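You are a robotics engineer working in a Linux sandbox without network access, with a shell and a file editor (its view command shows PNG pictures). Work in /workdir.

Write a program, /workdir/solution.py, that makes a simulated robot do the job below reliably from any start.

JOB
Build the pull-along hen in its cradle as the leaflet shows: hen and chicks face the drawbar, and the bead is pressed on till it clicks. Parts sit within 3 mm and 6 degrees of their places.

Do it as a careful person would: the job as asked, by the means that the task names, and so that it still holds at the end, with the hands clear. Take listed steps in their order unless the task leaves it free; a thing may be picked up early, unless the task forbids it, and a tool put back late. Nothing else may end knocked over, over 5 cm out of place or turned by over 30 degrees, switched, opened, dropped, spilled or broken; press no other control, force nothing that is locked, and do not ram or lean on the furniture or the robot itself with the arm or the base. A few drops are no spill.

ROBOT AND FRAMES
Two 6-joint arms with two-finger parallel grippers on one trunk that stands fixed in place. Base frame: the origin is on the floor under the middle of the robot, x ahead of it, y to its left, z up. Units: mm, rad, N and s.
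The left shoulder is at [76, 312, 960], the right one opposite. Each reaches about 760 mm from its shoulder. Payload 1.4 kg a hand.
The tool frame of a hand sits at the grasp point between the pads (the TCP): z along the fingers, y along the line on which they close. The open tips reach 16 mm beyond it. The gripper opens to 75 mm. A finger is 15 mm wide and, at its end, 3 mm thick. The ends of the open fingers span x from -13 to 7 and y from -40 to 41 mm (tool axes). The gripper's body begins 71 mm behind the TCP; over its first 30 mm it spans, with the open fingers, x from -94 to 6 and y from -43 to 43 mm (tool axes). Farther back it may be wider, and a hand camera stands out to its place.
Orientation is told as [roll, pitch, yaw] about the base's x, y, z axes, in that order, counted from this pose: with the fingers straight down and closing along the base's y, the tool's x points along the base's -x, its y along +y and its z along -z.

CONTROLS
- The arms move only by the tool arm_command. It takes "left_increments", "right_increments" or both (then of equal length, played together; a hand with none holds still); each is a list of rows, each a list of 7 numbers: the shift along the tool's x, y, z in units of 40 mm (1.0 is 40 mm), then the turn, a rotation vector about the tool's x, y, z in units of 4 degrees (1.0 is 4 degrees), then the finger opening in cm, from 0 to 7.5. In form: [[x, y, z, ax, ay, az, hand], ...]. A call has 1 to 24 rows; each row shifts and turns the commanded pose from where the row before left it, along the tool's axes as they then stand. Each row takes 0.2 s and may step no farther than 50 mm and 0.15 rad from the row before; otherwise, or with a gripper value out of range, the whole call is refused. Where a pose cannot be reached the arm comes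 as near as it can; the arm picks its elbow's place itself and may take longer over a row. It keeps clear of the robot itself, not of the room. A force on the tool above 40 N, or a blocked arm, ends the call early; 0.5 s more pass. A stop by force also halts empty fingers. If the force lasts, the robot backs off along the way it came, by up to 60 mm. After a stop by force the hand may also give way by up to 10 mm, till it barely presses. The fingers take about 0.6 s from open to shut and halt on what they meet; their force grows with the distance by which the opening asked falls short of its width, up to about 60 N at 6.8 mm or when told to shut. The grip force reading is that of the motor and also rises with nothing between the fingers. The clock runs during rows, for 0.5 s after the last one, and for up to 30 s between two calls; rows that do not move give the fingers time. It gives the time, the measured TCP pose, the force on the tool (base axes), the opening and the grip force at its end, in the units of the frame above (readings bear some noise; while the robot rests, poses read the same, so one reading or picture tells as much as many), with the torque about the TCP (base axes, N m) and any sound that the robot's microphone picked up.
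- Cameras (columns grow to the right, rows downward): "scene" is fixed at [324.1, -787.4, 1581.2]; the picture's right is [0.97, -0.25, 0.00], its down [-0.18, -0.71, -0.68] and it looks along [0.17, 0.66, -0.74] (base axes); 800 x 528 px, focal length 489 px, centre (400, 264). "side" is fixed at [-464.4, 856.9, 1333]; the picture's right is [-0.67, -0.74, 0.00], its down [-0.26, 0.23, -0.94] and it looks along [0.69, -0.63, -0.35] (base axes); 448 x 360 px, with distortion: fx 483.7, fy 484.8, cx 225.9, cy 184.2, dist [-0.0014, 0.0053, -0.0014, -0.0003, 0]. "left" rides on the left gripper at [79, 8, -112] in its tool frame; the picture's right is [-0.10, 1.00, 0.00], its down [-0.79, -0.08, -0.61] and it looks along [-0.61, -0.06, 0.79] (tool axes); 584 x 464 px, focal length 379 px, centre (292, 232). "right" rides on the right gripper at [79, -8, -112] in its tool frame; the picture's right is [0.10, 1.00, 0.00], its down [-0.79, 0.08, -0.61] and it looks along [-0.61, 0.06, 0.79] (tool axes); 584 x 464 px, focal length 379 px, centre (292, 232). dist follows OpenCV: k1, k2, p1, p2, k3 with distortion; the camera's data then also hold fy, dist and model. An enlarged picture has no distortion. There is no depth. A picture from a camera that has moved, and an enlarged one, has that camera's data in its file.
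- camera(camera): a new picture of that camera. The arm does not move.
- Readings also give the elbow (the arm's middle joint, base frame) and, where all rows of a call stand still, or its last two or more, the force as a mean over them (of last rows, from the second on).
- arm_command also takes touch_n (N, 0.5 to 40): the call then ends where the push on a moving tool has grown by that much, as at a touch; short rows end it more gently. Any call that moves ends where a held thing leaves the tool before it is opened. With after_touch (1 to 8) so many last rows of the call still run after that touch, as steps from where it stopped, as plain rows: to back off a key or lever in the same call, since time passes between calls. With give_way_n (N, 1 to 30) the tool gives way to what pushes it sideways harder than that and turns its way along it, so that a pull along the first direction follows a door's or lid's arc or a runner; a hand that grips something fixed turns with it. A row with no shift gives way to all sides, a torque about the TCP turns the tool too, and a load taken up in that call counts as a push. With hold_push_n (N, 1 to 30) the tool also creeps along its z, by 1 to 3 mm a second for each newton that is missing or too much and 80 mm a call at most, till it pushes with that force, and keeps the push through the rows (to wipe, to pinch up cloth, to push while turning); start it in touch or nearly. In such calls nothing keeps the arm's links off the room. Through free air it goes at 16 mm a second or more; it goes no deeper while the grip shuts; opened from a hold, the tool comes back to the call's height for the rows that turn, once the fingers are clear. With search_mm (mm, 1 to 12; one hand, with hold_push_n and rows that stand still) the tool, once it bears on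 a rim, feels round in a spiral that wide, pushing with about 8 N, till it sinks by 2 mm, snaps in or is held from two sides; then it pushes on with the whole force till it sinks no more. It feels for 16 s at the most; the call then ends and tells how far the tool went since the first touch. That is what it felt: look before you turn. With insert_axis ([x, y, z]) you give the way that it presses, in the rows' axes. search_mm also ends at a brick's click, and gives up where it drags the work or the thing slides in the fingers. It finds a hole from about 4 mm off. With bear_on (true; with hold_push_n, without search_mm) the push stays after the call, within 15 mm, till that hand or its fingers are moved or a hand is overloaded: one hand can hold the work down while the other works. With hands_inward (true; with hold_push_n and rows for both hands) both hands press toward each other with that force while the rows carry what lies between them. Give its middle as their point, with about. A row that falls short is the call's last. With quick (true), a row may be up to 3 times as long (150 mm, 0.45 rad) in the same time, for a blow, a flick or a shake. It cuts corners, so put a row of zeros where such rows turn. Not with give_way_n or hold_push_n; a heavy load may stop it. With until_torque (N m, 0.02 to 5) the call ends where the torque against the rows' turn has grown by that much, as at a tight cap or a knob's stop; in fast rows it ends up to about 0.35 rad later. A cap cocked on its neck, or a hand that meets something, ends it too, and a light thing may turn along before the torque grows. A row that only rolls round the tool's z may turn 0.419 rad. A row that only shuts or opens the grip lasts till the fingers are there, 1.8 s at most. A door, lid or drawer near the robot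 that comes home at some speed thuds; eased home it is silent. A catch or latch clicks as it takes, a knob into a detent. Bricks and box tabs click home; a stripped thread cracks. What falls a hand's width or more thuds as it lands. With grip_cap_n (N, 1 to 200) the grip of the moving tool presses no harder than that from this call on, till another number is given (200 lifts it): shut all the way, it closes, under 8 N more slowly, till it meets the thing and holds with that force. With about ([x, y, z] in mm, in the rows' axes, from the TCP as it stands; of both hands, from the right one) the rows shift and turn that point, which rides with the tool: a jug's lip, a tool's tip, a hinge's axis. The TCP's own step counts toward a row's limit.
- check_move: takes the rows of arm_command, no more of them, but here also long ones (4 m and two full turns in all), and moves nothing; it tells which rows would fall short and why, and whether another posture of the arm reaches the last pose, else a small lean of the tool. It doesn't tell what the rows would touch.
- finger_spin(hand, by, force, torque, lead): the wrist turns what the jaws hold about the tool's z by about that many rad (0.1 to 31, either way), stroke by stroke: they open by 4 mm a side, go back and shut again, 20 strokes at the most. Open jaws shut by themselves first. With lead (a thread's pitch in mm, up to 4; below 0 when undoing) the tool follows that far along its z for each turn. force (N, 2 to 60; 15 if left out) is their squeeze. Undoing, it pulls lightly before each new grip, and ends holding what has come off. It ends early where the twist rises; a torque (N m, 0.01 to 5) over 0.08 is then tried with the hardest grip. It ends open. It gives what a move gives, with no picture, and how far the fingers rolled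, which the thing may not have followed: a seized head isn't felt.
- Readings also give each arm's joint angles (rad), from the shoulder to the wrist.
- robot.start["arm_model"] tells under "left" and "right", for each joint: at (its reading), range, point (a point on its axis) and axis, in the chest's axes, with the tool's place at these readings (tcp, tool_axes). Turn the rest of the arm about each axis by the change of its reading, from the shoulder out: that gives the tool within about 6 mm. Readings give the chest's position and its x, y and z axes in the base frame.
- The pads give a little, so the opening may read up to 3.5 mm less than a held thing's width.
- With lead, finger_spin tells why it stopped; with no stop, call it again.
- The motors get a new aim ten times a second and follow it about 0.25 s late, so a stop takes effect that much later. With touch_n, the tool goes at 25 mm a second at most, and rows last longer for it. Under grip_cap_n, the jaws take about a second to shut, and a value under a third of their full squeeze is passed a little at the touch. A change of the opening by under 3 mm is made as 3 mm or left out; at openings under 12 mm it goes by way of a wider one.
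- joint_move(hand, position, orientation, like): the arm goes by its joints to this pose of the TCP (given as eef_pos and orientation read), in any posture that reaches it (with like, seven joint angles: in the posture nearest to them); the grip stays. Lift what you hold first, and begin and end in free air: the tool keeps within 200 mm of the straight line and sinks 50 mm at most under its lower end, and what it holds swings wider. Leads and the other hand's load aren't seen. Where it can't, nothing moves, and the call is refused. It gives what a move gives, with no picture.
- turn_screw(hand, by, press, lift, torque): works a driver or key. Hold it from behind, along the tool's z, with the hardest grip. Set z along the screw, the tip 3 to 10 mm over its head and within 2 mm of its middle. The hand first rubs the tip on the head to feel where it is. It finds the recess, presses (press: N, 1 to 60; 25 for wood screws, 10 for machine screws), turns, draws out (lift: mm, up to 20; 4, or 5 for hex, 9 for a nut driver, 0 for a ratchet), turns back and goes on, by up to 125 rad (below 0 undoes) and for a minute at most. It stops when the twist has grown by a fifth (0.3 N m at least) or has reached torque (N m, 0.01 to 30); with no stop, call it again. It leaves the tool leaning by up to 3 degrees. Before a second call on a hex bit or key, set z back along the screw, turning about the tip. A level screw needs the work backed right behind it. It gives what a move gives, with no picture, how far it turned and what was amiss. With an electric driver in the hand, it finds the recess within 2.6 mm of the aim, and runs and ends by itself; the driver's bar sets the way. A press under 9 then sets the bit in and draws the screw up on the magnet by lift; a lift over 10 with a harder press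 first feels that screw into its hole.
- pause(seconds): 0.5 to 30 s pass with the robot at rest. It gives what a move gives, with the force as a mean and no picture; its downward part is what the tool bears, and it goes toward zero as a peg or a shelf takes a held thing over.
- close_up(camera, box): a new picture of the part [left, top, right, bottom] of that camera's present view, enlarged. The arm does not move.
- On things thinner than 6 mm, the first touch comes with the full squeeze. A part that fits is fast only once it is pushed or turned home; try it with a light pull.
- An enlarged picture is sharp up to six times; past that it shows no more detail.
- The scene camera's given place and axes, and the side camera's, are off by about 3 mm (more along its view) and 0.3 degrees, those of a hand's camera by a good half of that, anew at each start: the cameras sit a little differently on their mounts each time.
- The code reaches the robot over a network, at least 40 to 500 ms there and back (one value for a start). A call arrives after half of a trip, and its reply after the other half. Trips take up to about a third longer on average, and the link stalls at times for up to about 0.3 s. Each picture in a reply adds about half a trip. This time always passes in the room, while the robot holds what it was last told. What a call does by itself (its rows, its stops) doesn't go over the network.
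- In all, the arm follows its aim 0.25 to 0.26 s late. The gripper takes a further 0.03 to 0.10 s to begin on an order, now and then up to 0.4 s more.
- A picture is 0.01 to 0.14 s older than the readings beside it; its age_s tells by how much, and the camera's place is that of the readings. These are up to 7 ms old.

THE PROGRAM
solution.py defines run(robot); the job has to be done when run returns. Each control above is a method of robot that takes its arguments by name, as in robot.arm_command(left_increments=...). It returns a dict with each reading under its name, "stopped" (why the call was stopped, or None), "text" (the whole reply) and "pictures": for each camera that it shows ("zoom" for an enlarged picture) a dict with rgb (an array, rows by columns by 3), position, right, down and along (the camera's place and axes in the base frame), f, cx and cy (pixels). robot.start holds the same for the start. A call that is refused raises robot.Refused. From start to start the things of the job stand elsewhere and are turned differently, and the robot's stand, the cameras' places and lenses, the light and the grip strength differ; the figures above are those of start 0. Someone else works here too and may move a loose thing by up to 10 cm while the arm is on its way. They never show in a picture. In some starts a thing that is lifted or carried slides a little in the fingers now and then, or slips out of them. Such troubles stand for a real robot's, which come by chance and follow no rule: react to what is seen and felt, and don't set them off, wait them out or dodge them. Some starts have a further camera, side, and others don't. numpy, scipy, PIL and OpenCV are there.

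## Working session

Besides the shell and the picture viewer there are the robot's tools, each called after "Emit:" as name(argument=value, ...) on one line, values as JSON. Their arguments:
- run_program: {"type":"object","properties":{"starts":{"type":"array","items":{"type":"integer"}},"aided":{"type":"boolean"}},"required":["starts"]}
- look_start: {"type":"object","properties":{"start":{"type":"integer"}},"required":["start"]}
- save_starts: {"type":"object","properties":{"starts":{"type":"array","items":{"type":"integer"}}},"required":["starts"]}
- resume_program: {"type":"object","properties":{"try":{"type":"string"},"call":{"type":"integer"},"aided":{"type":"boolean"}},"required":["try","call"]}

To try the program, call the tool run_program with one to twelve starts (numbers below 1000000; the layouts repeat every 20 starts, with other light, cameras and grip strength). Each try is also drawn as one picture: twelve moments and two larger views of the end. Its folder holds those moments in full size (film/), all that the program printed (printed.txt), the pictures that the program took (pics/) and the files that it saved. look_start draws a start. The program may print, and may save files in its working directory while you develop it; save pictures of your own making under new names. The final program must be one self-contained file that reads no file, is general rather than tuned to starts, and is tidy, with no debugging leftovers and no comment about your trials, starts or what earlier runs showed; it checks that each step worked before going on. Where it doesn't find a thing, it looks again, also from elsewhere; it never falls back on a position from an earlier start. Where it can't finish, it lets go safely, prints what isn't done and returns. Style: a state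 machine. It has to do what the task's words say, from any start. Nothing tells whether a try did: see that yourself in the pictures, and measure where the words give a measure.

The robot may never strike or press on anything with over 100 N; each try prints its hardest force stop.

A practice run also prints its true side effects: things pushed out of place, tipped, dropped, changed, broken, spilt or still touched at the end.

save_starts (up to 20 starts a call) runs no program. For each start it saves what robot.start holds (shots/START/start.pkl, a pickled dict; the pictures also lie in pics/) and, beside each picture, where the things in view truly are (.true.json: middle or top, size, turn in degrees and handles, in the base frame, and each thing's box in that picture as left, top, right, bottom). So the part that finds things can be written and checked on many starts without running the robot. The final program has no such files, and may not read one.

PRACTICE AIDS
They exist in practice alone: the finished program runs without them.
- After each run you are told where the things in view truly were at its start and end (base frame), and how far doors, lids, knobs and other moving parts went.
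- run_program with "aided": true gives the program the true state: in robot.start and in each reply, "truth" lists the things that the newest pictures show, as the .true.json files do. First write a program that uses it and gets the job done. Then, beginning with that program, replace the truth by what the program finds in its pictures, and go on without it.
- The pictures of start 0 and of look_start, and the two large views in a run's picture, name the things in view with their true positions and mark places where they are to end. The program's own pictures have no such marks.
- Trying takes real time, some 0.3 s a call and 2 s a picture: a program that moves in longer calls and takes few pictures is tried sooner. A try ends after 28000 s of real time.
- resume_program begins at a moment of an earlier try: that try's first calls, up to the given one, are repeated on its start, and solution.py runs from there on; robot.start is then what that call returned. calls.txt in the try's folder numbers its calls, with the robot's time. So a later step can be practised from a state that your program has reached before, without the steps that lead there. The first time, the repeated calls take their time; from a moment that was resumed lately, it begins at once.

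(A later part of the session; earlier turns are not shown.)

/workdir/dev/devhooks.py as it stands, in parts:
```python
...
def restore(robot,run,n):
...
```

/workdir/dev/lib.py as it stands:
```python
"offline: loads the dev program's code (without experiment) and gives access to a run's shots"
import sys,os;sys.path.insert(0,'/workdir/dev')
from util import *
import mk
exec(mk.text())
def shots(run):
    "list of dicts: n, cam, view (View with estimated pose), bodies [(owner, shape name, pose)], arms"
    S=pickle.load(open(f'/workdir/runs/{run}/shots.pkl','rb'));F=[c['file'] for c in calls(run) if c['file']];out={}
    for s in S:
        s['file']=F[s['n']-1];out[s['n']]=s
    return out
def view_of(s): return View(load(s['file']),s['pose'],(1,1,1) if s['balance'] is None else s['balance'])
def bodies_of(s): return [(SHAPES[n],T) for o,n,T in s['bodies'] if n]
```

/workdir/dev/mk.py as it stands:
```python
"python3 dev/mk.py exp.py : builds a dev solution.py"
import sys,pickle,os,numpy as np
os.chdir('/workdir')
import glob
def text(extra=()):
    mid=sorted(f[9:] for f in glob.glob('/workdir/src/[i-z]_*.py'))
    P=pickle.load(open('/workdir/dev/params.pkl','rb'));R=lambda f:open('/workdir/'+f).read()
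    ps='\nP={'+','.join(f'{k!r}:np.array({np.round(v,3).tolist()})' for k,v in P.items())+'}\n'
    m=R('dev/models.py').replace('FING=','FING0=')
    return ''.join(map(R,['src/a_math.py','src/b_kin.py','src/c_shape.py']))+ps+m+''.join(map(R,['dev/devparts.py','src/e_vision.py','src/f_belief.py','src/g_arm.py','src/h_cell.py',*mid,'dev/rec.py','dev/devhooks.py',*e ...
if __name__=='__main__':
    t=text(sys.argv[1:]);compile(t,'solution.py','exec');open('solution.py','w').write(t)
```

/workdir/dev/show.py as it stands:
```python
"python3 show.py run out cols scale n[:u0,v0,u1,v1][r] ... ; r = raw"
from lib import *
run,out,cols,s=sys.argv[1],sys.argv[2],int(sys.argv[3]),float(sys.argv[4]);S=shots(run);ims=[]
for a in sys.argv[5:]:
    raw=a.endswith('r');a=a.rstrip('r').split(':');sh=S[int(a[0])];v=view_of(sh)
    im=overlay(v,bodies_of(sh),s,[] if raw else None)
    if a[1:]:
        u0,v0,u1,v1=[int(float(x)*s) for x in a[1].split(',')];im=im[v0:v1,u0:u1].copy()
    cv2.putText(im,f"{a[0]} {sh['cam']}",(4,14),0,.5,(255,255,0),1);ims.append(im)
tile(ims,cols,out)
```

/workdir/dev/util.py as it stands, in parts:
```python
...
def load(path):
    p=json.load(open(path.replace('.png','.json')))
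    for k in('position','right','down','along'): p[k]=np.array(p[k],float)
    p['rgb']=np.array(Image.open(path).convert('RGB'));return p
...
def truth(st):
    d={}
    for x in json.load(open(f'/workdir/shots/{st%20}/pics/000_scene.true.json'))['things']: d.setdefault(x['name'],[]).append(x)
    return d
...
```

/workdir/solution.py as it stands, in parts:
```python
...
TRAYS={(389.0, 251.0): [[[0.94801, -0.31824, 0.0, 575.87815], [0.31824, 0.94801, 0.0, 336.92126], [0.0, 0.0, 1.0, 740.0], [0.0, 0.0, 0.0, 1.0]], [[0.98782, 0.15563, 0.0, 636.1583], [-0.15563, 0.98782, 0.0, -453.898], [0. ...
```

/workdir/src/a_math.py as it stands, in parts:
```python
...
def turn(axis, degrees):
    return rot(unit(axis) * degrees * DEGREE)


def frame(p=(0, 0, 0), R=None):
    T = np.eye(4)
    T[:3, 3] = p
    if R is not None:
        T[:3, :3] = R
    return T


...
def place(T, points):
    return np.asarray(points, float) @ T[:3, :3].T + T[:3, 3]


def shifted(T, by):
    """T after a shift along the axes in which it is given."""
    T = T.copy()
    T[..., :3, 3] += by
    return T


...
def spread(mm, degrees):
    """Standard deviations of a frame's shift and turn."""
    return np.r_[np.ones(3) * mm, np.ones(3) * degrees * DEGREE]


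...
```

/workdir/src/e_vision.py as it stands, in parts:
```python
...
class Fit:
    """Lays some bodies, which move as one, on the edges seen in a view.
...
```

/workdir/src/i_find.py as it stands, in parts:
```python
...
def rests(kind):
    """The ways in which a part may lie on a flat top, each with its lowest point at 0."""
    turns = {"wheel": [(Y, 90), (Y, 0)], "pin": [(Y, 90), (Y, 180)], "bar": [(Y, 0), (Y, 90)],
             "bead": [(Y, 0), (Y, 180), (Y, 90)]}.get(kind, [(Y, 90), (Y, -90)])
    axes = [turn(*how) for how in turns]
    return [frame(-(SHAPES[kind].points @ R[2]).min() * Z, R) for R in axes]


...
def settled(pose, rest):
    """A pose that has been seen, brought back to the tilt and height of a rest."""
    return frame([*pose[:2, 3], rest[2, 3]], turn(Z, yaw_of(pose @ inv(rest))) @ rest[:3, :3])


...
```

```bash
cd /workdir && cat src/j_route.py
```

```text
# ---------------------------------------------------------------- the kit

PERCHES = {"wheel": 12.0, "pin": 12.5, "wing": 8.0}
SHORTS = {"pin": (0, 4, 6, 8), "wing": (0, 3, 6, 8)}


class Seat:
    """A place for a part on its host. The part leaves it along out, after depth mm.

    Where working at it would roll the chassis, hold tells on which side to press the chassis down.
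    """

    def __init__(self, name, kind, host, at, out, depth, hold=0):
        self.name, self.kind, self.host, self.local = name, kind, host, frame(at)
        self.local_out, self.depth, self.hold = out, depth, hold
        self.shorts = SHORTS.get(kind, (0,))
        self.whole, self.part, self.done = self, None, False

    @cached_property
    def perch(self):
        """The outer end of the seat, where a part can wait for a better grip or the other hand."""
        short = PERCHES[self.kind]
        perch = Seat(self.name, self.kind, self.host, self.local[:3, 3] + short * self.local_out,
                     self.local_out, self.depth - short, self.hold)
        perch.shorts, perch.whole = (0,), self
        return perch

    @property
    def pose(self):
        return self.host.pose @ self.local

    @property
    def out(self):
        return self.host.pose[:3, :3] @ self.local_out

    def receive(self, part, play, short=0.0):
        part.put(self.host, shifted(self.local, short * self.local_out), play)
        part.seat, self.part = self, part

    def way_from(self, poses):
        """The shift that takes a part from some pose in this seat to just outside it."""
        short = (poses[..., :3, 3] - self.pose[:3, 3]) @ self.out
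        return np.multiply.outer(np.maximum(self.depth - short, 0) + HOVER, self.out)

    def variants(self, leaning):
        """Poses in which a part may be let go here, and their costs."""
        leans = [(np.eye(3), 0.0)]
        if leaning:
            leans += [(turn(side * axis, 2.5), 2.5) for axis in np.eye(3) for side in (1, -1)]
        found = [(shifted(self.pose @ frame(R=lean), self.out * short) @ likeness, 1.2 * np.sqrt(short) + cost)
                 for short in self.shorts for lean, cost in leans for likeness in likenesses(self.kind)]
        return map(np.array, zip(*found))

    def misfit(self, pose):
        """How far a part at some pose is short of this seat and beside it (mm), and turned (degrees)."""
        relative = inv(self.pose) @ pose
        step = offset(np.eye(4), relative @ inv(nearest_likeness(self.kind, relative)))
        turned = np.cross(step[3:], self.local_out) if self.kind in ROUND else step[3:]
        return (step[:3] @ self.local_out, np.linalg.norm(np.cross(step[:3], self.local_out)),
                np.linalg.norm(turned) / DEGREE)


def way_out(seat, pose):
    return 20 * Z if seat is None else seat.way_from(pose)


def leaflet(chassis, hen):
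    """The seats in the leaflet's order."""
    corners = [("rear right", 1, -108), ("rear left", -1, -108), ("front right", 1, 108), ("front left", -1, 108)]
    return [
        *(Seat(name + " wheel", "wheel", chassis, (41.3 * side, y, -10.9), side * X, 43.6)
          for name, side, y in corners),
        *(Seat(name + " linchpin", "pin", chassis, (61.2 * side, y, -22.1), Z, 19.2, -side)
          for name, side, y in corners),
        Seat("drawbar", "bar", chassis, (0, 154.8, 0), Z, 20),
        Seat("bead", "bead", chassis, (0, 154.8, 8.9), Z, 11),
        Seat("hen", "hen", chassis, (0, 65.9, 0), Z, 16),
        *(Seat(name + " wing", "wing", hen, (15.9 * side, 5, 46.2), side * X, 14.1, side)
          for name, side in (("right", 1), ("left", -1))),
        *(Seat(kind + " feather", kind, hen, (0, y, 78.3), Z, 14)
          for kind, y in (("blue", -38.8), ("orange", -20.8), ("teal", -3.4))),
        Seat("comb", "comb", hen, (0, 38, 122.3), Z, 11),
        *(Seat(name + " chick", "chick", chassis, (0, y, 0), Z, 15.6)
          for name, y in (("first", -50), ("second", -99), ("third", -148))),
    ]


# For each tray: the kind of each part, its place, and how deep it stands in the tray.
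TRAY_LAYOUT = {
    "tray1": [("wheel", (x, y, 32.5), 12.5) for x in (0, 70) for y in (0, -94)]
             + [("pin", (-75, y, 6), 11) for y in (25, -23, -71, -119)],
    "tray2": [("hen", (0.8, -6.3, 21.9), 16), ("teal", (-74.1, 77.5, 21.9), 14),
              ("orange", (-74.1, 9.5, 21.9), 14), ("blue", (-74.2, -57.4, 21.9), 14),
              ("comb", (-149.1, 69.2, 21.9), 11)]
             + [("wing", (-149.1, y, 25.4), 15) for y in (3.4, -72.5)]
             + [("chick", (-219.1, y, 21.9), 15.6) for y in (64.6, -3.3, -71.3)],
}
CHASSIS_TOP, IN_SLOT = 796.7, spread(0.5, 1.5)


def unpack(cell):
    """Enters the kit's things in the cell, not yet found, and gives the leaflet's seats."""
    cradle = cell.add("cradle", None, frame(CHASSIS_TOP * Z), STILL)
    cell.chassis = cell.add("chassis", cradle, frame(), spread([0.7, 0.7, 0.05], [0.02, 0.02, 0.15]))
    for name, layout in TRAY_LAYOUT.items():
        tray = cell.add(name, None, frame(TABLE * Z), STILL)
        for kind, at, depth in layout:
            Seat("tray", kind, tray, at, Z, depth).receive(cell.add(kind, tray, frame(), IN_SLOT), IN_SLOT)
    for kind in ("bar", "bead"):
        cell.add(kind, None, frame(TABLE * Z), STILL)
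    for thing in cell.things:
        thing.found = thing.parent is not None
    return leaflet(cell.chassis, next(thing for thing in cell.things if thing.kind == "hen"))


# ---------------------------------------------------------------- choosing routes

HEN_FLANK = 10.4
RELAY_COST, HANDOVER_COST, FAIR_COST = 6.0, 5.0, 13.0


@lru_cache(None)
def hand_as_obstacle(gap):
    return Obstacles(hand_bodies(np.eye(4), gap), in_cell=False)


def room_between_hands(relative, giver_widths, taker_widths):
    """Clearance while one hand comes in and the other leaves; relative is the taker seen from the giver."""
    room = np.zeros(len(relative))
    for width in np.unique(np.round(giver_widths)):
        chosen = np.round(giver_widths) == width
        tools, shut = relative[chosen], taker_widths[chosen] - 1.5
        holding, leaving = hand_as_obstacle(width - 1.5), hand_as_obstacle(width + LEAVING_PLAY)
        room[chosen] = least_room(
            [(holding, tools, shut)]
            + [(holding, tools @ frame(-back * Z), shut + 1.5 + TAKING_PLAY) for back in (0, 12, BACK_OFF)]
            + [(leaving, frame(back * Z) @ tools, shut) for back in (0, 12, BACK_OFF)], 1.5)
    return room


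class Move:
    """The next thing to do with a part, and the cost of the whole route that it begins.

    The arm takes the part with this grip: where it lies, or from the other hand, which first goes to
    the meeting pose. With no grip, the arm holds the part and leaves it at this pose in the seat.
    """

    def __init__(self, cost=np.inf, arm=None, grip=None, width=None, meeting=None, seat=None, pose=None):
        self.cost, self.arm, self.grip, self.width = cost, arm, grip, width
        self.meeting, self.seat, self.pose = meeting, seat, pose


def draw(costs, count):
    """Numbers drawn at random, the cheap ones more often."""
    odds = np.exp((costs.min() - costs) / 2)
    return np.random.default_rng(len(costs)).choice(len(costs), count, p=odds / odds.sum())


def grip_pairs(holds, wanted, kind):
    """Pairs of grips that leave each other room: the hold's number, the other grip, its width, their cost."""
    turns = likenesses(kind)
    picks = np.c_[draw(holds.costs, 15000), draw(wanted.costs, 15000)[::-1], draw(np.zeros(len(turns)), 15000)]
    hold, want, twin = np.unique(picks, axis=0).T
    grips, cost = turns[twin] @ wanted.frames[want], holds.costs[hold] + wanted.costs[want]
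    relative = np.linalg.inv(holds.frames)[hold] @ grips
    palms = hand_balls(relative, 0 * cost)[:, HAND[:, 4] == 0]
    good = np.nonzero(hand_as_obstacle(30).clearance(palms[:, ::2], BULK_ROOM + 6) > BULK_ROOM + 5)[0]
    good = good[np.argsort(cost[good])[:4000]]
    room = room_between_hands(relative[good], holds.widths[hold[good]], wanted.widths[want[good]])
    cost[good] += 8 * np.exp(-room / 2.5)
    good = good[room > 1.5]
    return hold[good], grips[good], wanted.widths[want[good]], cost[good]


def handovers(giver, holds, wanted, kind, obstacles, most):
    """The best moves by which the other hand gets a wanted grip, by the number of the giver's hold."""
    found = {}
    if not (len(holds.costs) and len(wanted.costs)):
        return found
    hold, grips, widths, costs = grip_pairs(holds, wanted, kind)
    if not len(costs):
        return found
    random = np.random.default_rng(0)
    tools = frames(random.uniform([380, -160, 830], [480, 120, 930], (15000, 3)),
                   Rotation.random(15000, random_state=0).as_matrix())
    effort = strain(giver, tools) + (tools[:, 2, 3] - 830) / 90 + np.where(tools[:, 2, 2] < 0.3, 0, np.inf)
    at, pair = draw(2 * effort, 60000), draw(costs, 60000)
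    takers = tools[at] @ (np.linalg.inv(holds.frames)[hold] @ grips)[pair]
    cost = costs[pair] + effort[at] + strain(giver.other, takers) + HANDOVER_COST
    fresh = (k for k in np.argsort(cost)[:np.isfinite(cost).sum()] if hold[pair[k]] not in found)
    for k in itertools.islice(fresh, 5 * most + 300):
        hands = [(giver, tools[at[k]]), (giver.other, takers[k])]
        if between_balls(*(bulk_balls(*hand) for hand in hands)) > BULK_ROOM and all(
                obstacles.clearance(balls, 20) > 15 and room_at_trunk(balls[:len(HAND)]) > 15
                for balls in (arm_balls(arm, T @ frame(-back * Z), 50) for arm, T in hands for back in (0, 70))):
            found[hold[pair[k]]] = Move(cost[k], giver.other, grips[pair[k]], widths[pair[k]], tools[at[k]])
            if len(found) == most:
                break
    return found


class Routes:
    """Works out how a part can get to a seat, with things as they stand."""

    def __init__(self, cell, part, least):
        self.cell, self.part, self.least = cell, part, least
        self.grips = grips_for(part.kind)
        self.obstacles, self.holder, self.stops = cell.obstacles(cell.riding_on(part)), part.holder, {}
        if self.holder:
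            self.hold = Grips([inv(part.local)], [self.holder.gap + 1.5], [0.0])

    def taking(self, arm, seat):
        """With no seat, the part is taken where it is."""
        if (arm, seat) not in self.stops:
            pose, home = (seat.pose, seat) if seat else (self.part.pose, self.part.seat)
            self.stops[arm, seat] = Stop(arm, self.grips, pose @ likenesses(self.part.kind), 0,
                                         way_out(home, pose), TAKING_PLAY, self.obstacles, self.least)
        return self.stops[arm, seat]

    def leaving(self, arm, seat, grips):
        if (arm, seat, grips) not in self.stops:
            poses, costs = seat.variants(leaning=grips is not self.grips)
            self.stops[arm, seat, grips] = Stop(arm, grips, poses, costs, seat.way_from(poses), LEAVING_PLAY,
                                                self.obstacles, self.least)
        return self.stops[arm, seat, grips]

    def carried(self, source, seat, limit):
        """The best way for one arm to take the part and leave it in a seat."""
        best = Move(limit)
        for arm in self.cell.arms.values():
            if self.holder is arm and source is None:
                stop = self.leaving(arm, seat, self.hold)
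                cost, _, poses = best_grip(self.hold, [stop], limit)
                if np.isfinite(cost):
                    best = Move(cost, arm, seat=seat, pose=inv(seat.pose) @ stop.poses[poses[0]])
            elif (source or not self.holder) and np.isfinite(self.taking(arm, source).cost).any():
                stops = [self.taking(arm, source), self.leaving(arm, seat, self.grips)]
                cost, grip, poses = best_grip(self.grips, stops, best.cost)
                if cost < best.cost:
                    best = Move(cost, arm, likenesses(self.part.kind)[poses[0]] @ self.grips.frames[grip],
                                self.grips.widths[grip])
        return best if best.arm else Move()

    def relayed(self, relay, seat, limit):
        """The same by way of another seat."""
        onward = self.carried(relay, seat, limit - RELAY_COST)
        move = self.carried(None, relay, limit - RELAY_COST - onward.cost) if onward.arm else onward
        move.cost += onward.cost + RELAY_COST
        return move

    def passed(self, giver, seat, twice):
        """The same from hand to hand, once or there and back."""
        kind = self.part.kind
        holds = self.hold if self.holder else self.taking(giver, None).workable()
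        if not len(holds.costs):
            return Move()
        wanted = self.leaving(giver if twice else giver.other, seat, self.grips).workable()
        if twice:
            back = handovers(giver.other, self.grips, wanted, kind, self.obstacles, 120)
            wanted = Grips(self.grips.frames[[*back]], self.grips.widths[[*back]], [*map(cost_of, back.values())])
        for hold, move in handovers(giver, holds, wanted, kind, self.obstacles, 1).items():
            if self.holder:
                return move
            return Move(move.cost, giver, likenesses(kind)[holds.origins[hold]] @ holds.frames[hold], holds.widths[hold])
        return Move()

    def first_move(self, seat, relays, limit=np.inf):
        """Longer routes are only looked into while no short one comes at a fair cost."""
        givers = [self.holder] if self.holder else self.cell.arms.values()
        best = self.carried(None, seat, limit)
        for relay in relays:
            if best.cost > FAIR_COST:
                best = min(best, self.relayed(relay, seat, min(best.cost, limit)), key=cost_of)
        for twice in (False, True):
            if min(best.cost, limit) > FAIR_COST + (1 + twice) * HANDOVER_COST:
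                best = min([best] + [self.passed(giver, seat, twice) for giver in givers], key=cost_of)
        return best


def cost_of(move):
    return move.cost


def flank(hen, wings, side):
    """How far one side of the hen stands out with its wing home, and how far it does now."""
    for seat in wings:
        if seat.hold == side:
            home = abs(seat.local[0, 3]) + seat.part.shape.points[:, 0].max()
            return home, home + seat.misfit(seat.part.pose)[0]
    return HEN_FLANK, HEN_FLANK


def squeezing_grips(middle, width):
    """Grips across the hen, in its frame, that bear on the wings and pass clear of the pegs."""
    pegs = np.array([(0, y, 46.6) for y in (18, -8)])
    tools = np.array([frame((middle, 5 + y, 46.6 + z), tool_axes(slanted(angle), side * X)) @ frame([0, 0, 6 - TIP])
                      for y in range(-20, 21, 4) for z in range(0, 13, 3) for angle in range(180, 361, 6)
                      for side in (1, -1)])
    x, _, z = np.moveaxis([place(inv(tool), pegs) for tool in tools], -1, 0)
    back, front, _, _ = finger_at(z)
    room = np.max([z - TIP, x - front, 0.74 * (back - x)], 0).min(1)
    pads = (tools @ [0, 0, TIP - 6, 1])[:, 1:3] - pegs.mean(0)[1:]
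    cost = np.linalg.norm(pads, axis=1) / 5 + 8 * np.exp(-(room - 3.5) / 1.5)
    return Grips(tools[room > 5.5], np.full((room > 5.5).sum(), width), cost[room > 5.5])


def laying_pose(cell, part):
    """A tool pose that lays the held part on a free place of the table, as flat as may be."""
    arm, random, count = part.holder, np.random.default_rng(0), 6000
    tools = frames(random.uniform([390, -260, 0], [450, 120, 0], (count, 3)),
                   Rotation.random(count, random_state=0).as_matrix())
    hand = hand_balls(tools, np.full(count, arm.gap + PAD_GIVE + TAKING_PLAY))
    heights = (tools @ part.local)[:, 2] @ np.c_[part.shape.sparse, np.ones(len(part.shape.sparse))].T
    tools[:, 2, 3] = TABLE + 1 - np.minimum(heights.min(1), (hand[..., 2] - hand[..., 3]).min(1) - 2)
    cost = strain(arm, tools, 25 * Z) + tools[:, 2, 3] + heights.max(1) / 2 + heights.mean(1) / 2
    obstacles = cell.obstacles([part])
    for k in np.argsort(cost)[:min(200, np.isfinite(cost).sum())]:
        around = np.r_[place(tools[k] @ part.local, part.shape.middle)[:2], TABLE + 10]
        if (obstacles.coarse.query(around)[0] > part.shape.radius + 25
                and obstacles.clearance(hand_balls(shifted(tools[k], 6 * Z), arm.gap + 2 * TAKING_PLAY)) > 5):
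            return tools[k]
    raise Setback(f"there is no room to lay the {part.kind} down")
```

```bash
cd /workdir && cat > dev/ck.py <<'E'
"load(run,n) -> job from a checkpoint, offline"
from lib import *
np.set_printoptions(precision=2,suppress=True,linewidth=200)
class Dummy:
    start={};log=[]
    class Refused(Exception): pass
def job_at(run,n): return restore(Dummy(),run,n)
E
cd dev && python3 - <<'E'
from ck import *
job=job_at('024_start3',495);cell=job.cell
b=next(t for t in cell.things if t.kind=='bead');print(b.pose,b.found,b.shape.points.min(0),b.shape.points.max(0))
print(TRAYS[tuple(truth(3)['walnut drawbar'][0]['centre'][:2])][3])
E
sed -n 1,200p ../src/i_find.py
```

```text
[[  0.01   0.69   0.72 461.2 ]
 [  0.01   0.72  -0.69 113.23]
 [ -1.     0.02   0.   751.4 ]
 [  0.     0.     0.     1.  ]] True [-11.18 -11.18   0.  ] [11.18 11.18 20.84]
[462.0, 106.0]


# ---------------------------------------------------------------- finding things

RASTER, UNSEEN = 3.0, 0.25
WHOLE_TABLE = np.array([[320.0, -640.0], [780.0, 460.0]])


def rests(kind):
    """The ways in which a part may lie on a flat top, each with its lowest point at 0."""
    turns = {"wheel": [(Y, 90), (Y, 0)], "pin": [(Y, 90), (Y, 180)], "bar": [(Y, 0), (Y, 90)],
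             "bead": [(Y, 0), (Y, 180), (Y, 90)]}.get(kind, [(Y, 90), (Y, -90)])
    axes = [turn(*how) for how in turns]
    return [frame(-(SHAPES[kind].points @ R[2]).min() * Z, R) for R in axes]


def stencil(cell, thing, rest):
    """Points on a thing at rest, with what it carries, and on the ground around it.

    Gives the points, their paints, and weights that reward the paint on the thing only.
    """
    points, paints = [], []
    for member in cell.riding_on(thing):
        specks, faces = member.shape.specks
        pose, paint = rest @ inv(thing.pose) @ member.pose, member.shape.paints[faces]
        shown = (member.shape.normals[faces] @ pose[2, :3] > -0.3) & (paint == np.bincount(paint).argmax())
        if member.seat:
            shown &= specks[:, 2] > member.shape.points[:, 2].min() + member.seat.depth
        if member.kind != "cradle":
            points.append(place(pose, specks[shown]))
            paints.append(paint[shown])
    points, paints = np.concatenate(points), np.concatenate(paints)
    kinds, random = np.unique(paints), np.random.default_rng(0)
    chosen = np.concatenate([random.choice(np.nonzero(paints == kind)[0], max(14, 70 // len(kinds))) for kind in kinds])
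    ways = circle(0, 0, 1, 24)
    rim = points[(points[:, :2] @ ways.T).argmax(0), :2] + 7 * ways
    return (np.vstack([points[chosen], np.c_[rim, np.full(len(rim), points[:, 2].min())]]),
            np.r_[paints[chosen], np.full(len(rim), np.bincount(paints).argmax())],
            np.r_[np.full(len(chosen), 1 / len(chosen)), np.full(len(rim), -0.5 / len(rim))])


class Chart:
    """A picture's colours, laid out on level planes; what known things hide counts for little."""

    def __init__(self, cell, shot, region, margin):
        camera, self.view = shot
        self.view.pose = camera.pose
        owners, bodies = cell.bodies(camera)
        drawing = Drawing(self.view, bodies)
        flat = [i for i, owner in enumerate(owners) if isinstance(owner, Thing) and owner.kind in FIXTURES]
        self.hidden = ~np.isin(drawing.owners, [-1, *flat])[drawing.face]
        self.taken = drawing.paints[drawing.face]
        self.hues = hues(cv2.blur(self.view.rgb, (2, 2)))
        self.margin = int(margin / RASTER) + 1
        self.corner, self.size = region[0], np.ceil((region[1] - region[0]) / RASTER).astype(int)
        self.maps, self.layers = {}, {}

    def layer(self, paint, level):
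        if paint not in self.maps:
            like = np.minimum(2.2 * likeness(self.hues, paint), 1) * (self.taken != paint)
            self.maps[paint] = np.where(self.hidden, UNSEEN, like).astype(np.float32)
        if (paint, level) not in self.layers:
            view, origin = self.view, [*(self.corner - self.margin * RASTER), level * RASTER]
            lens = np.array([[view.f, 0, view.centre[0]], [0, view.f, view.centre[1]], [0, 0, 1]])
            plane = inv(view.pose)[:3] @ np.column_stack([[0, RASTER, 0, 0], [RASTER, 0, 0, 0], [*origin, 1]])
            self.layers[paint, level] = cv2.warpPerspective(
                self.maps[paint], lens @ plane, tuple(self.size[::-1] + 2 * self.margin),
                flags=cv2.INTER_LINEAR | cv2.WARP_INVERSE_MAP, borderValue=UNSEEN)
        return self.layers[paint, level]

    def scores(self, points, paints, weights):
        """How well a stencil matches at each place of the region."""
        total = np.zeros(self.size, np.float32)
        for (i, j, level), paint, weight in zip(np.round(points / RASTER).astype(int), paints, weights):
            i, j = i + self.margin, j + self.margin
            cv2.scaleAdd(self.layer(paint, level)[i:i + self.size[0], j:j + self.size[1]], weight, total, total)
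        return total


def guesses(cell, shot, thing, poses, region, count=4):
    """The likeliest few poses of a thing that rests in one of some ways, turned and shifted."""
    stencils = [stencil(cell, thing, pose) for pose in poses]
    reach = max(np.linalg.norm(points[:, :2], axis=1).max() for points, _, _ in stencils)
    chart, peaks = Chart(cell, shot, region, reach), []
    for pose, (points, paints, weights) in zip(poses, stencils):
        for yaw in np.linspace(0, 360, int(np.clip(reach / 2, 18, 72)), endpoint=False):
            scores = chart.scores(points @ turn(Z, yaw).T, paints, weights)
            for _ in range(2):
                i, j = np.unravel_index(scores.argmax(), scores.shape)
                peaks.append((scores[i, j], frame([*(chart.corner + RASTER * np.array([i, j])), 0], turn(Z, yaw)) @ pose))
                scores[max(i - 12, 0):i + 13, max(j - 12, 0):j + 13] = 0
    chosen = []
    for score, pose in sorted(peaks, key=lambda peak: -peak[0]):
        if score < max(0.4, 0.75 * max(peak[0] for peak in peaks)) or len(chosen) == count:
            break
        gaps = [apart(other @ nearest_likeness(thing.kind, inv(other) @ pose), pose) for other in chosen]
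        if all(mm > 20 or degrees > 35 for mm, degrees in gaps):
            chosen.append(pose)
    return chosen


def settled(pose, rest):
    """A pose that has been seen, brought back to the tilt and height of a rest."""
    return frame([*pose[:2, 3], rest[2, 3]], turn(Z, yaw_of(pose @ inv(rest))) @ rest[:3, :3])


def find(cell, shot, thing, poses, region=WHOLE_TABLE, slack=spread(4, [2, 2, 5])):
    """Looks for a lost thing all over a region of one picture, and checks each guess in an enlarged one."""

    def fit_at(pose, close_up):
        thing.found = True
        thing.put(None, pose, np.zeros(6))
        fit = cell.fit(close_up, thing, slack, blind=True)
        thing.found = False
        return fit

    def merit(fit):
        return (fit.count >= 2 * FEWEST_EDGES and min(fit.support, fit.sureness) > 0.68) * (fit.support + 2 * fit.detail)

    for guess in guesses(cell, shot, thing, poses, region):
        close_up = cell.snap(shot[0].name, place(guess, thing.shape.middle), thing.shape.radius + 30)
        fit = fit_at(guess, close_up)
        middle = frame(place(fit.pose, thing.shape.middle))
        twins = [middle @ frame(R=turn(Z, yaw)) @ inv(middle) @ fit.pose for yaw in (0, 180)]
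        fit = max((fit_at(settled(pose, guess), close_up) for pose in twins if fit.support > 0.4), key=merit, default=fit)
        if merit(fit):
            level = thing.kind in FIXTURES or place(guess, thing.shape.points)[:, 2].min() < TABLE + 1
            thing.found = True
            thing.put(None, fit.start, on_table(40, 20) if level and guess[2, 2] > 0.99 else spread(15, 8))
            cell.belief.learn(relative_rows(thing, shot[0], fit.start), fit.information, fit.pull, PICTURE_FLOOR)
            break
    return thing.found
```

```bash
cd /workdir && cat src/l_search.py; grep -n "def bead" -A12 dev/models.py; grep -n "bead" dev/devparts.py src/i_plan.py
```

```text
# ---------------------------------------------------------------- searching

# For each hand: a point for its camera to aim at, from how far, and the hand's pitch and yaw.
OVERVIEWS = [
    ("left", (450, 200, 780), 310, 0, -30), ("left", (580, 220, 780), 290, 10, 0),
    ("left", (550, -20, 800), 300, 15, -35), ("right", (540, -470, 790), 310, 10, 0),
    ("right", (540, -470, 790), 300, 20, 50), ("right", (550, -120, 800), 300, 15, 25),
]


class Missing(Setback):
    """A thing is not where it was."""

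    def __init__(self, thing):
        super().__init__(f"the {thing.kind} is not where it was")
        self.thing = thing


def overviews(cell):
    """Takes the hands' cameras over the table, and gives their pictures."""
    for side, point, distance, pitch, yaw in OVERVIEWS:
        arm, mount = cell.arms[side], cell.cameras[side].local
        axes = turn(Z, yaw) @ turn(Y, -pitch) @ HAND_DOWN
        if len(cell.riding_on(arm)) == 1:
            travel(cell, arm, frame(point - axes @ place(mount, distance * Z), axes))
            yield cell.snap(side)


def searching_shots(cell, near):
    """Pictures in which a lost thing may show: first around a point, then of the whole table."""
    idle = [arm for arm in cell.arms.values() if len(cell.riding_on(arm)) == 1]
    if near is not None:
        yield from (cell.snap(side) for side in cell.arms if cell.cameras[side].covers(near))
        yield cell.snap("scene", near, 170)
        for arm in sorted(idle, key=lambda arm: np.linalg.norm(arm.chain.foot - near)):
            if post_observer(cell, arm, near, [], [X, Y], (280, 400)):
                yield cell.snap(arm.side)
    for arm in idle:
        park(cell, arm)
    yield from (cell.snap("scene", np.array([530.0, y, TABLE]), 230) for y in (-440, -100, 240))
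    yield from overviews(cell)


def grounds(cell, thing):
    """Where a thing may have come to rest: its poses there, and the region."""
    if thing.kind in FIXTURES:
        yield [settled(frame(), thing.base)], WHOLE_TABLE
        return
    yield [shifted(rest, TABLE * Z) for rest in rests(thing.kind)], WHOLE_TABLE
    for top in cell.things:
        if top.kind in FIXTURES[1:] and top.known:
            corners = place(top.pose, top.shape.points)
            level = top.pose[2, 3] if top is cell.chassis else corners[:, 2].max()
            yield ([shifted(rest, level * Z) for rest in rests(thing.kind)],
                   np.array([corners.min(0)[:2], corners.max(0)[:2]]))


def search_for(cell, thing, near, seats):
    """Looks for a thing, also in some seats, until it is found or every view has been tried."""
    for shot in searching_shots(cell, near):
        for seat in seats:
            thing.found = True
            seat.receive(thing, IN_SLOT)
            if cell.measure([shot], thing):
                return True
            thing.unseat()
        thing.found = False
        if any(find(cell, shot, thing, poses, region) for poses, region in grounds(cell, thing)):
            return True
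    return False
dev/devparts.py:2:SHAPES={n:make(n,P) for n in('chassis','cradle','tray1','tray2','bar','bead','wheel','pin','hen','teal','orange','blue','comb','wing','chick','fingerA','fingerB','palm')}
src/i_plan.py:108:    "bead": [((0, 0, 10.5), Y, 0)],
src/i_plan.py:122:ROUND = ("wheel", "pin", "bead")
```

```bash
cd /workdir/dev && sed -n '/^class Fit/,$p' ../src/e_vision.py; grep -n "bead" runs/024*/log.txt ../runs/024*/log.txt 2>/dev/null | head -8 | cut -c1-150; python3 show.py 024_start3 /tmp/a.png 2 1 7 7r
```

```text
class Fit:
    """Lays some bodies, which move as one, on the edges seen in a view.

    pivot is a frame that moves with them, and covariance tells how far it may be off along its
    own axes. The last touch goes by the leading bodies alone, if enough of them shows.
    The result is pose, where the pivot is seen; information and pull are what the picture alone
    says about it; support is the share of the outline that was found, detail that of all edges,
    and sureness also counts a patch of the right colour that stands out from its surroundings.
    """

    def __init__(self, view, bodies, movers, pivot, covariance, leaders=None):
        self.view, self.bodies, self.movers = view, bodies, list(movers)
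        self.prior = np.linalg.inv(covariance)
        self.start = self.pose = pivot
        self.information, self.pull = np.zeros((6, 6)), np.zeros(6)
        self.count, self.support, self.detail, self.sureness = 0, 0.0, 0.0, 0.0
        self.backdrop = Drawing(view, bodies, set(range(len(bodies))) - set(self.movers))
        edges = self._edges()
        self.expected = int(edges["outline"].sum())
        if self.expected < 6:
            return
        rows = motion_rows(view, pivot, edges)
        doubt = np.sqrt(np.percentile(((rows @ covariance) * rows).sum(1), 80))
        if doubt > 4:
            self._jump(edges, rows, min(3 * doubt, 90))
        for reach, blur, width in [(12, 1.5, 3.5)] * (int(doubt > 2) + int(doubt > 12)) + [(6, 1.2, 2.0)]:
            self._refine(edges if self.pose is pivot else self._edges(), reach, blur, width)
        edges = self._edges()
        leading = np.isin(edges["body"], leaders or self.movers)
        if (leading & edges["outline"]).sum() > 50:
            edges = picked(edges, leading)
        self._refine(edges, 3, 1.0, 0.8)
        if self.count:
            rim = picked(edges, edges["outline"])
            around = view.sample((rim["pixel"] + 6 * rim["normal"])[:, None])[:, 0]
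            cover = self.drawing.cover(self.movers)
            stands_out = cover - np.mean(likeness(hues(around), rim["paint"]) > 0.15)
            self.sureness = max(self.support * min(1, cover / 0.6), min(stands_out, 3 * self.support))

    def _edges(self):
        motion = self.pose @ inv(self.start)
        bodies = [(shape, motion @ T if i in self.movers else T)
                  for i, (shape, T) in enumerate(self.bodies)]
        self.drawing = Drawing(self.view, bodies, self.movers, self.backdrop)
        parts = [self.drawing.edges(i) for i in self.movers]
        for i, edges in zip(self.movers, parts):
            edges["point"] = place(inv(self.pose) @ bodies[i][1], edges["point"])
            edges["body"] = np.full(len(edges["point"]), i)
        return {key: np.concatenate([p[key] for p in parts]) for key in parts[0]}

    def _step(self, information, pull):
        return np.linalg.solve(information + self.prior, pull + self.prior @ offset(self.pose, self.start))

    def _jump(self, edges, rows, reach):
        shift = best_shift(self.view, edges, reach, max(2.0, reach / 18))
        weight = 2.0 / len(rows)
        self.pose = nudged(self.pose, self._step(weight * rows.T @ rows,
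                                                 weight * rows.T @ (edges["normal"] @ shift)))

    def _refine(self, edges, reach, blur, width):
        if width > 3:
            edges = picked(edges, edges["outline"])
        if edges["outline"].sum() < 4:
            self.count, self.support = 0, 0.0
            return
        where, score = edge_candidates(self.view, edges, reach, blur)
        rows = motion_rows(self.view, self.pose, edges)
        # A whole outline may seem a little too wide or too narrow; that tells nothing of its distance.
        swell = edges["outline"] * np.hypot(0.3, 0.08 * self.view.f / edges["depth"])
        moved = np.zeros(len(rows))
        for blur_of_match in np.geomspace(0.7 * reach, width, 7):
            miss, merit = match(where, score, moved, blur_of_match)
            weight = 0.5 * merit / (0.5 * blur_of_match + 0.4) ** 2
            seen = miss + moved
            link, size = rows.T @ (weight * swell), 1 + weight @ swell ** 2
            information = rows.T @ (rows * weight[:, None]) - np.outer(link, link) / size
            pull = rows.T @ (weight * seen) - link * (weight @ (swell * seen)) / size
            step = self._step(information, pull)
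            moved = rows @ step
            moved += swell * (weight @ (swell * (seen - moved))) / size
        self.information = information
        self.pull = pull + information @ offset(self.start, self.pose)
        self.pose = nudged(self.pose, step)
        hit = match(where, score, moved, 2.0)[1] > 0.12
        self.count = int((hit & edges["outline"]).sum())
        self.support, self.detail = self.count / edges["outline"].sum(), hit.mean()
../runs/024_start3/log.txt:21:    #7 left bead exp 66 cnt 43 sup 0.68 sure 0.93 det 0.52 d [-1.53  1.69  0.31  1.03  0.01  0.19] sd [1.97 0.38 1.96] w
../runs/024_start3/log.txt:22:    #7 left bead exp 60 cnt 42 sup 0.66 sure 0.93 det 0.50 d [-1.59  0.1   0.1   0.67 -0.03  0.15] sd [1.96 0.35 1.97] w
../runs/024_start3/log.txt:23:    #7 left bead exp 67 cnt 45 sup 0.68 sure 0.92 det 0.53 d [-1.54  0.29  0.62  2.18 -0.12  0.55] sd [1.99 0.34 1.95] w
../runs/024_start3/log.txt:27:    #8 left bead exp 35 cnt 22 sup 0.69 sure 0.87 det 0.67 d [ 0.64 -0.28  0.76 -0.03 -0.12  0.09] sd [2.52 0.49 2.03] 
../runs/024_start3/log.txt:28:    #8 left bead exp 35 cnt 24 sup 0.80 sure 0.85 det 0.71 d [ 1.05 -0.62  1.26 -1.15  0.42  0.12] sd [3.91 0.98 2.98] 
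../runs/024_start3/log.txt:34:    #9 left bead exp 18 cnt 18 sup 1.00 sure 1.00 det 1.00 d [ 1.24 -0.21  1.21 -0.06 -0.17  0.28] sd [1.16 0.43 0.71] 
../runs/024_start3/log.txt:48:   found [('cradle', [555.6, -98.6, 796.6], np.float64(0.1)), ('tray1', [582.5, 313.9, 739.9], np.float64(-18.7)), ('tra
../runs/024_start3/log.txt:663:CHECKPOINT 495 bead
```

View /tmp/a.png

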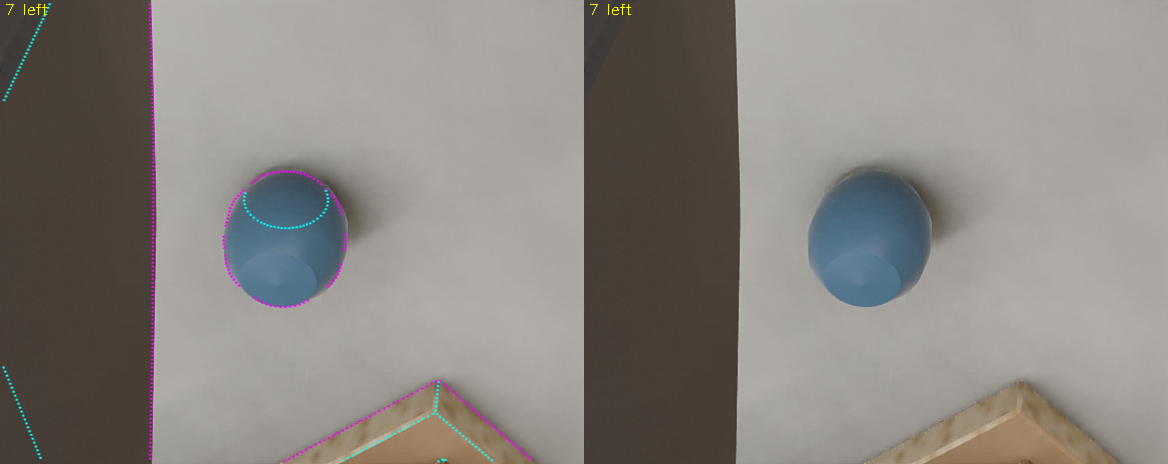

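```bash
cd /workdir/dev && python3 - <<'E'
from ck import *
job=job_at('024_start3',18);cell=job.cell;S=shots('024_start3')
b=next(t for t in cell.things if t.kind=='bead');v=view_of(S[7]);B=[x for x in bodies_of(S[7]) if x[0] is not b.shape]
T=next(T for s,T in bodies_of(S[7]) if s is b.shape);mid=place(T,b.shape.middle)
for k,r in enumerate(rests('bead')):
  for yaw in([0] if k<2 else range(0,360,30)):
    P=frame(R=turn(Z,yaw))@shifted(r,740*Z);m=place(P,b.shape.middle);P=shifted(P,np.r_[(mid-m)[:2],0])
    for it in range(2):
        f=Fit(v,B+[(b.shape,P)],[len(B)],P,np.diag(spread(4,[2,2,5])**2));P=settled(f.pose,P)
    print(k,yaw,f.expected,f.count,round(f.support,2),round(f.sureness,2),round(f.detail,2))
E
```

```text
0 0 63 58 0.97 0.97 0.89
1 0 66 65 0.96 0.96 0.68
2 0 70 27 0.38 0.76 0.29
2 30 66 29 0.52 0.85 0.44
2 60 70 35 0.47 0.79 0.38
2 90 74 30 0.4 0.79 0.34
2 120 63 43 0.74 0.92 0.53
2 150 74 40 0.49 0.89 0.41
2 180 68 27 0.43 0.79 0.32
2 210 73 36 0.57 0.83 0.47
2 240 73 35 0.49 0.88 0.42
2 270 76 33 0.43 0.77 0.36
2 300 66 52 0.76 0.91 0.56
2 330 70 45 0.61 0.91 0.48
```

```bash
cd /workdir && grep -n "yaw_of\|settled(" src/*.py dev/findtest.py | cut -c1-150; grep -n -A2 "def yaw_of" src/a_math.py; cat src/i_plan.py | sed -n '60,273p'
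```

```text
src/a_math.py:93:def yaw_of(T):
src/i_find.py:102:def settled(pose, rest):
src/i_find.py:104:    return frame([*pose[:2, 3], rest[2, 3]], turn(Z, yaw_of(pose @ inv(rest))) @ rest[:3, :3])
src/i_find.py:125:        fit = max((fit_at(settled(pose, guess), close_up) for pose in twins if fit.support > 0.4), key=merit, default=fit)
src/l_search.py:49:        yield [settled(frame(), thing.base)], WHOLE_TABLE
93:def yaw_of(T):
94-    return np.arctan2(T[1, 0] - T[0, 1], T[0, 0] + T[1, 1]) / DEGREE
95-


def room_in_cell(balls):
    """The room above the table and before the strip at its back, where the leaflet leans."""
    x, y, z, radius = np.moveaxis(balls, -1, 0)
    leaflet = np.maximum(LEAFLET_FRONT + 0.3 * (z - TABLE) - x, np.maximum(y - 110, -320 - y))
    return np.minimum(z - TABLE, leaflet) - radius


def room_at_trunk(balls):
    return (np.maximum(balls[..., 0] - TRUNK_FRONT, balls[..., 2] - TRUNK_TOP) - balls[..., 3]).min(-1)


class Obstacles:
    """Some bodies, each a (shape, pose) pair, in the cell or by themselves."""

    def __init__(self, bodies, in_cell=True):
        self.in_cell = in_cell
        self.fine, self.coarse = (
            cKDTree(np.concatenate([place(pose, getattr(shape, grain)) for shape, pose in bodies] + [[0 * Z]]),
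                    balanced_tree=False, compact_nodes=False) for grain in ("cloud", "sparse"))

    def clearance(self, balls, most=6.0):
        """The least room around each set of balls."""
        room = np.minimum(room_in_cell(balls), most) if self.in_cell else np.full(balls.shape[:-1], float(most))
        radii = balls.reshape(-1, *balls.shape[-2:])[0, :, 3]
        for tree, low, high in ((self.fine, 0, 4), (self.fine, 4, 8), (self.coarse, 8, 20),
                                (self.coarse, 20, 99)):
            chosen = (radii > low) & (radii <= high)
            if chosen.any():
                far = tree.query(balls[..., chosen, :3], eps=0.05,
                                 distance_upper_bound=radii[chosen].max() + most)[0]
                room[..., chosen] = np.minimum(room[..., chosen], far - radii[chosen])
        return room.min(-1)


# ---------------------------------------------------------------- choosing grips

def slanted(degrees):
    """A direction in the plane of an upright part, from its front round to its top."""
    return turn(X, degrees) @ Y


# For each kind: a point between the pads, the line on which they close, and a cost.
PINCHES = {
    "wheel": [((0, 0, 0), Y, 0), ((3, 0, 2), Y, 0.5), ((3, 0, 6), Y, 1.2), ((0, 0, 21), X, 1.5)],
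    "pin": [((0, 0, 27), Y, 0), ((0, 0, 30), Y, 0.5)],
    "bar": [((0, y, z), X, 0.02 * abs(y - 19) + 0.4 * (z - 6)) for y in (6, 19, 32) for z in (6, 7.5, 9)],
    "bead": [((0, 0, 10.5), Y, 0)],
    "hen": [((0, y, z), X, 0) for y, z in ((40, 106), (-20, 66), (18, 72), (44, 60), (-46, 62))]
           + [((x, 5, 46.5), Y, 2) for x in (-19, 19)] + [((0, 45, 105.3), Y, 5)],
    "wing": [((0, y, z), X, 0) for y, z in ((4, 10), (17, 9), (-18, 7), (2, -11), (20, -5), (-14, -5))]
            + [((x, y, z), slanted(a), cost + 0.2 * abs(x)) for x in (-2.5, 0, 2.5) for y, z, a, cost in (
                (-0.6, 8, -9, 1.5), (7.5, -1, 79.5, 1), (6, 1, 105, 1))],
    "teal": [((0, -2, 44), X, 0), ((0, -1, 26), X, 0.3), ((0, -1, 10), X, 0.5), ((0, -2, 39.4), Y, 1)],
    "orange": [((0, -12, 44), X, 0), ((0, -4, 26), X, 0.3), ((0, -1, 10), X, 0.5),
               ((0, -9.5, 37.4), slanted(21), 1)],
    "blue": [((0, -19, 32), X, 0), ((0, -7, 19), X, 0.3), ((0, -2, 6), X, 0.5),
             ((0, -12, 26), slanted(50), 1), ((0, -8, 20), slanted(33), 1.5)],
    "comb": [((0, 0.4, 13), X, 0), ((0, 0.4, 9.5), Y, 1.5)],
    "chick": [((0, 7.5, 36), X, 0), ((0, 0, 15), X, 0), ((0, 0, 15.5), Y, 2), ((0, 1, 30), slanted(10), 3)],
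}
ROUND = ("wheel", "pin", "bead")
GRIP_DEPTHS = ((5.0, 0.6), (10.0, 0.0))


class Grips:
    """Some ways to hold a part: tool frames in its own frame, their widths and their costs."""

    def __init__(self, frames, widths, costs, origins=None):
        self.frames, self.widths, self.costs = np.array(frames), np.array(widths), np.array(costs)
        self.origins = origins


def pad_contacts(points):
    """Where closing fingers meet points given in the tool's axes, and how far from opposite.

    None where a finger would only catch them with its edge or its root.
    """
    x, y, z = points[points[:, 2] < TIP + 0.7].T
    back, front, inner, _ = finger_at(z)
    within = np.minimum(TIP - z, np.minimum(x - back, front - x))
    faces, patches = [], []
    for side in (1, -1):
        height = np.where(within > -0.7, side * y - inner, -np.inf)
        faces.append(side * height.max())
        patches.append(np.c_[x, z][(height > height.max() - 0.6) & (within > 1.5) & (z > TIP - 32)])
    if len(patches[0]) and len(patches[1]):
        return faces, np.arctan2(cKDTree(patches[0]).query(patches[1])[0].min(), faces[0] - faces[1]) / DEGREE
    return None


@lru_cache(None)
def grips_for(kind):
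    """Every approach to every pinch with which the pads get a fair hold."""
    shape, found = SHAPES[kind], []
    for point, closing, cost in PINCHES[kind]:
        start = unit(np.cross(closing, Y if abs(closing[0]) > 0.5 else X))
        for angle, side, (depth, extra) in itertools.product(range(0, 360, 3), (1, -1), GRIP_DEPTHS):
            axes = tool_axes(turn(closing, angle) @ start, side * closing)
            tool = frame(point, axes) @ frame([-0.7 * np.mean(finger_at(TIP - depth)[:2]), 0, depth - TIP])
            x, _, z = place(inv(tool), shape.sparse).T
            if np.any((z < -60) & (x > -100) & ((x < 12) | (z < -90))):
                continue
            contacts = pad_contacts(place(inv(tool), shape.cloud))
            if contacts and contacts[1] < 27:
                (high, low), skew = contacts
                found.append((tool @ frame([0, (high + low) / 2, 0]), high - low,
                              cost + extra + max(skew - 5, 0) / 7))
    return Grips(*zip(*found))


@lru_cache(None)
def likenesses(kind):
    """The turns that leave a part looking the same."""
    if kind == "wheel":
        return np.array([frame(R=turn(X, a) @ turn(Z, b)) for a in range(0, 360, 12) for b in (0, 180)])
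    if kind in ROUND:
        return np.array([frame(R=turn(Z, a)) for a in range(0, 360, 12)])
    if kind == "bar":
        return np.array([frame(), frame([0, 0, 8.9], turn(Y, 180))])
    return np.eye(4)[None]


def nearest_likeness(kind, pose):
    turns = likenesses(kind)
    return turns[(turns[:, :3, :3] * pose[:3, :3]).sum((1, 2)).argmax()]


BACK_OFF, HOVER = 30.0, 5.0
TAKING_PLAY, LEAVING_PLAY = 10.0, 7.0
LEAST_ROOM = 4.0


def strain(arm, tools, ways=(0, 0, 0)):
    """What it costs an arm to work at some tool poses: more near its mishaps, endless where it cannot."""
    q, room = arm.reach(tools)
    for other in (tools @ frame(-BACK_OFF * Z), shifted(tools, ways)):
        room = np.minimum(room, arm.reach(other)[1] + 5)
    cost = 0.35 * (q[:, 4] - np.pi / 2) ** 2 + 0.1 * q[:, 5] ** 2 + 0.8 * (1 + tools[:, 2, 2])
    cost += sum(2.5 * np.exp(-(strides(tools, mishap) / 40) ** 2) for mishap in arm.mishaps)
    return np.where(room > LEAST_ROOM, cost + 4 * np.exp((LEAST_ROOM - np.maximum(room, 0)) / 8), np.inf)


def least_room(checks, least):
    """The least clearance over some checks, each (obstacles, tool poses, openings)."""
    room = np.full(len(checks[0][1]), 6.0)
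    for obstacles, tools, gaps in checks:
        left = room > least
        if left.any():
            room[left] = np.minimum(room[left], obstacles.clearance(hand_balls(tools[left], gaps[left])))
    return room


class Stop:
    """What it costs one arm to take or leave a part somewhere, by grip and by the part's pose.

    ways are the shifts that free the part from those poses.
    Clearance is only worked out when asked for.
    """

    def __init__(self, arm, grips, poses, costs, ways, play, obstacles, least):
        self.grips, self.poses, self.play = grips, poses, play
        self.ways = np.broadcast_to(ways, (len(poses), 3))
        self.obstacles, self.least = obstacles, least
        self.cost = np.full((len(grips.frames), len(poses)), np.inf)
        self.checked = np.zeros(self.cost.shape, bool)
        for k, pose in enumerate(poses):
            tools = pose @ grips.frames
            sane = (tools[:, 2, 2] < 0.25) & (tools[:, 2] @ [*CAMERA_AT, 1] > TABLE + 18)
            sane[sane] = arm.reach(tools[sane])[1] > LEAST_ROOM
            if sane.any():
                self.cost[sane, k] = strain(arm, tools[sane], self.ways[k])
        self.cost += costs

    def check(self, grips, poses):
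        fresh = ~self.checked[grips, poses] & np.isfinite(self.cost[grips, poses])
        grips, poses = grips[fresh], poses[fresh]
        self.checked[grips, poses] = True
        tools, shut = self.poses[poses] @ self.grips.frames[grips], self.grips.widths[grips] - 1.5
        wide = shut + 1.5 + self.play
        room = least_room([(self.obstacles, at, gaps) for at, gaps in (
            (tools, wide), (tools, shut), (tools @ frame(-0.4 * BACK_OFF * Z), wide),
            (tools @ frame(-BACK_OFF * Z), wide), (shifted(tools, self.ways[poses] / 2), shut),
            (shifted(tools, self.ways[poses]), shut))], self.least)
        self.cost[grips, poses] += np.where(room > self.least, 6 * np.exp(-room / 1.6), np.inf)

    def workable(self, rounds=10):
        """The grips that work here, with their costs."""
        every = np.arange(len(self.cost))
        for _ in range(rounds):
            self.check(every, (self.cost + ~self.checked * 0.5).argmin(1))
        cost = np.where(self.checked, self.cost, np.inf)
        good = np.isfinite(cost.min(1))
        return Grips(self.grips.frames[good], self.grips.widths[good], (self.grips.costs + cost.min(1))[good],
                     cost.argmin(1)[good])


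def best_grip(grips, stops, limit=np.inf):
    """The cheapest grip for some stops: its cost, its number, and the pose chosen at each stop."""
    for effort in itertools.count():
        hoped = [stop.cost + ~stop.checked * 0.02 * effort for stop in stops]
        total = grips.costs + sum(cost.min(1) for cost in hoped)
        order = np.argsort(total)[:60]
        order = order[total[order] < limit]
        if not len(order):
            return np.inf, None, None
        chosen = np.array([cost[order].argmin(1) for cost in hoped])
        if all(stop.checked[order[0], pose] for stop, pose in zip(stops, chosen[:, 0])):
            return total[order[0]], order[0], chosen[:, 0]
        left = np.ones(len(order), bool)
        for stop, poses in zip(stops[::-1], chosen[::-1]):
            stop.check(order[left], poses[left])
            left &= np.isfinite(stop.cost[order, poses])
```

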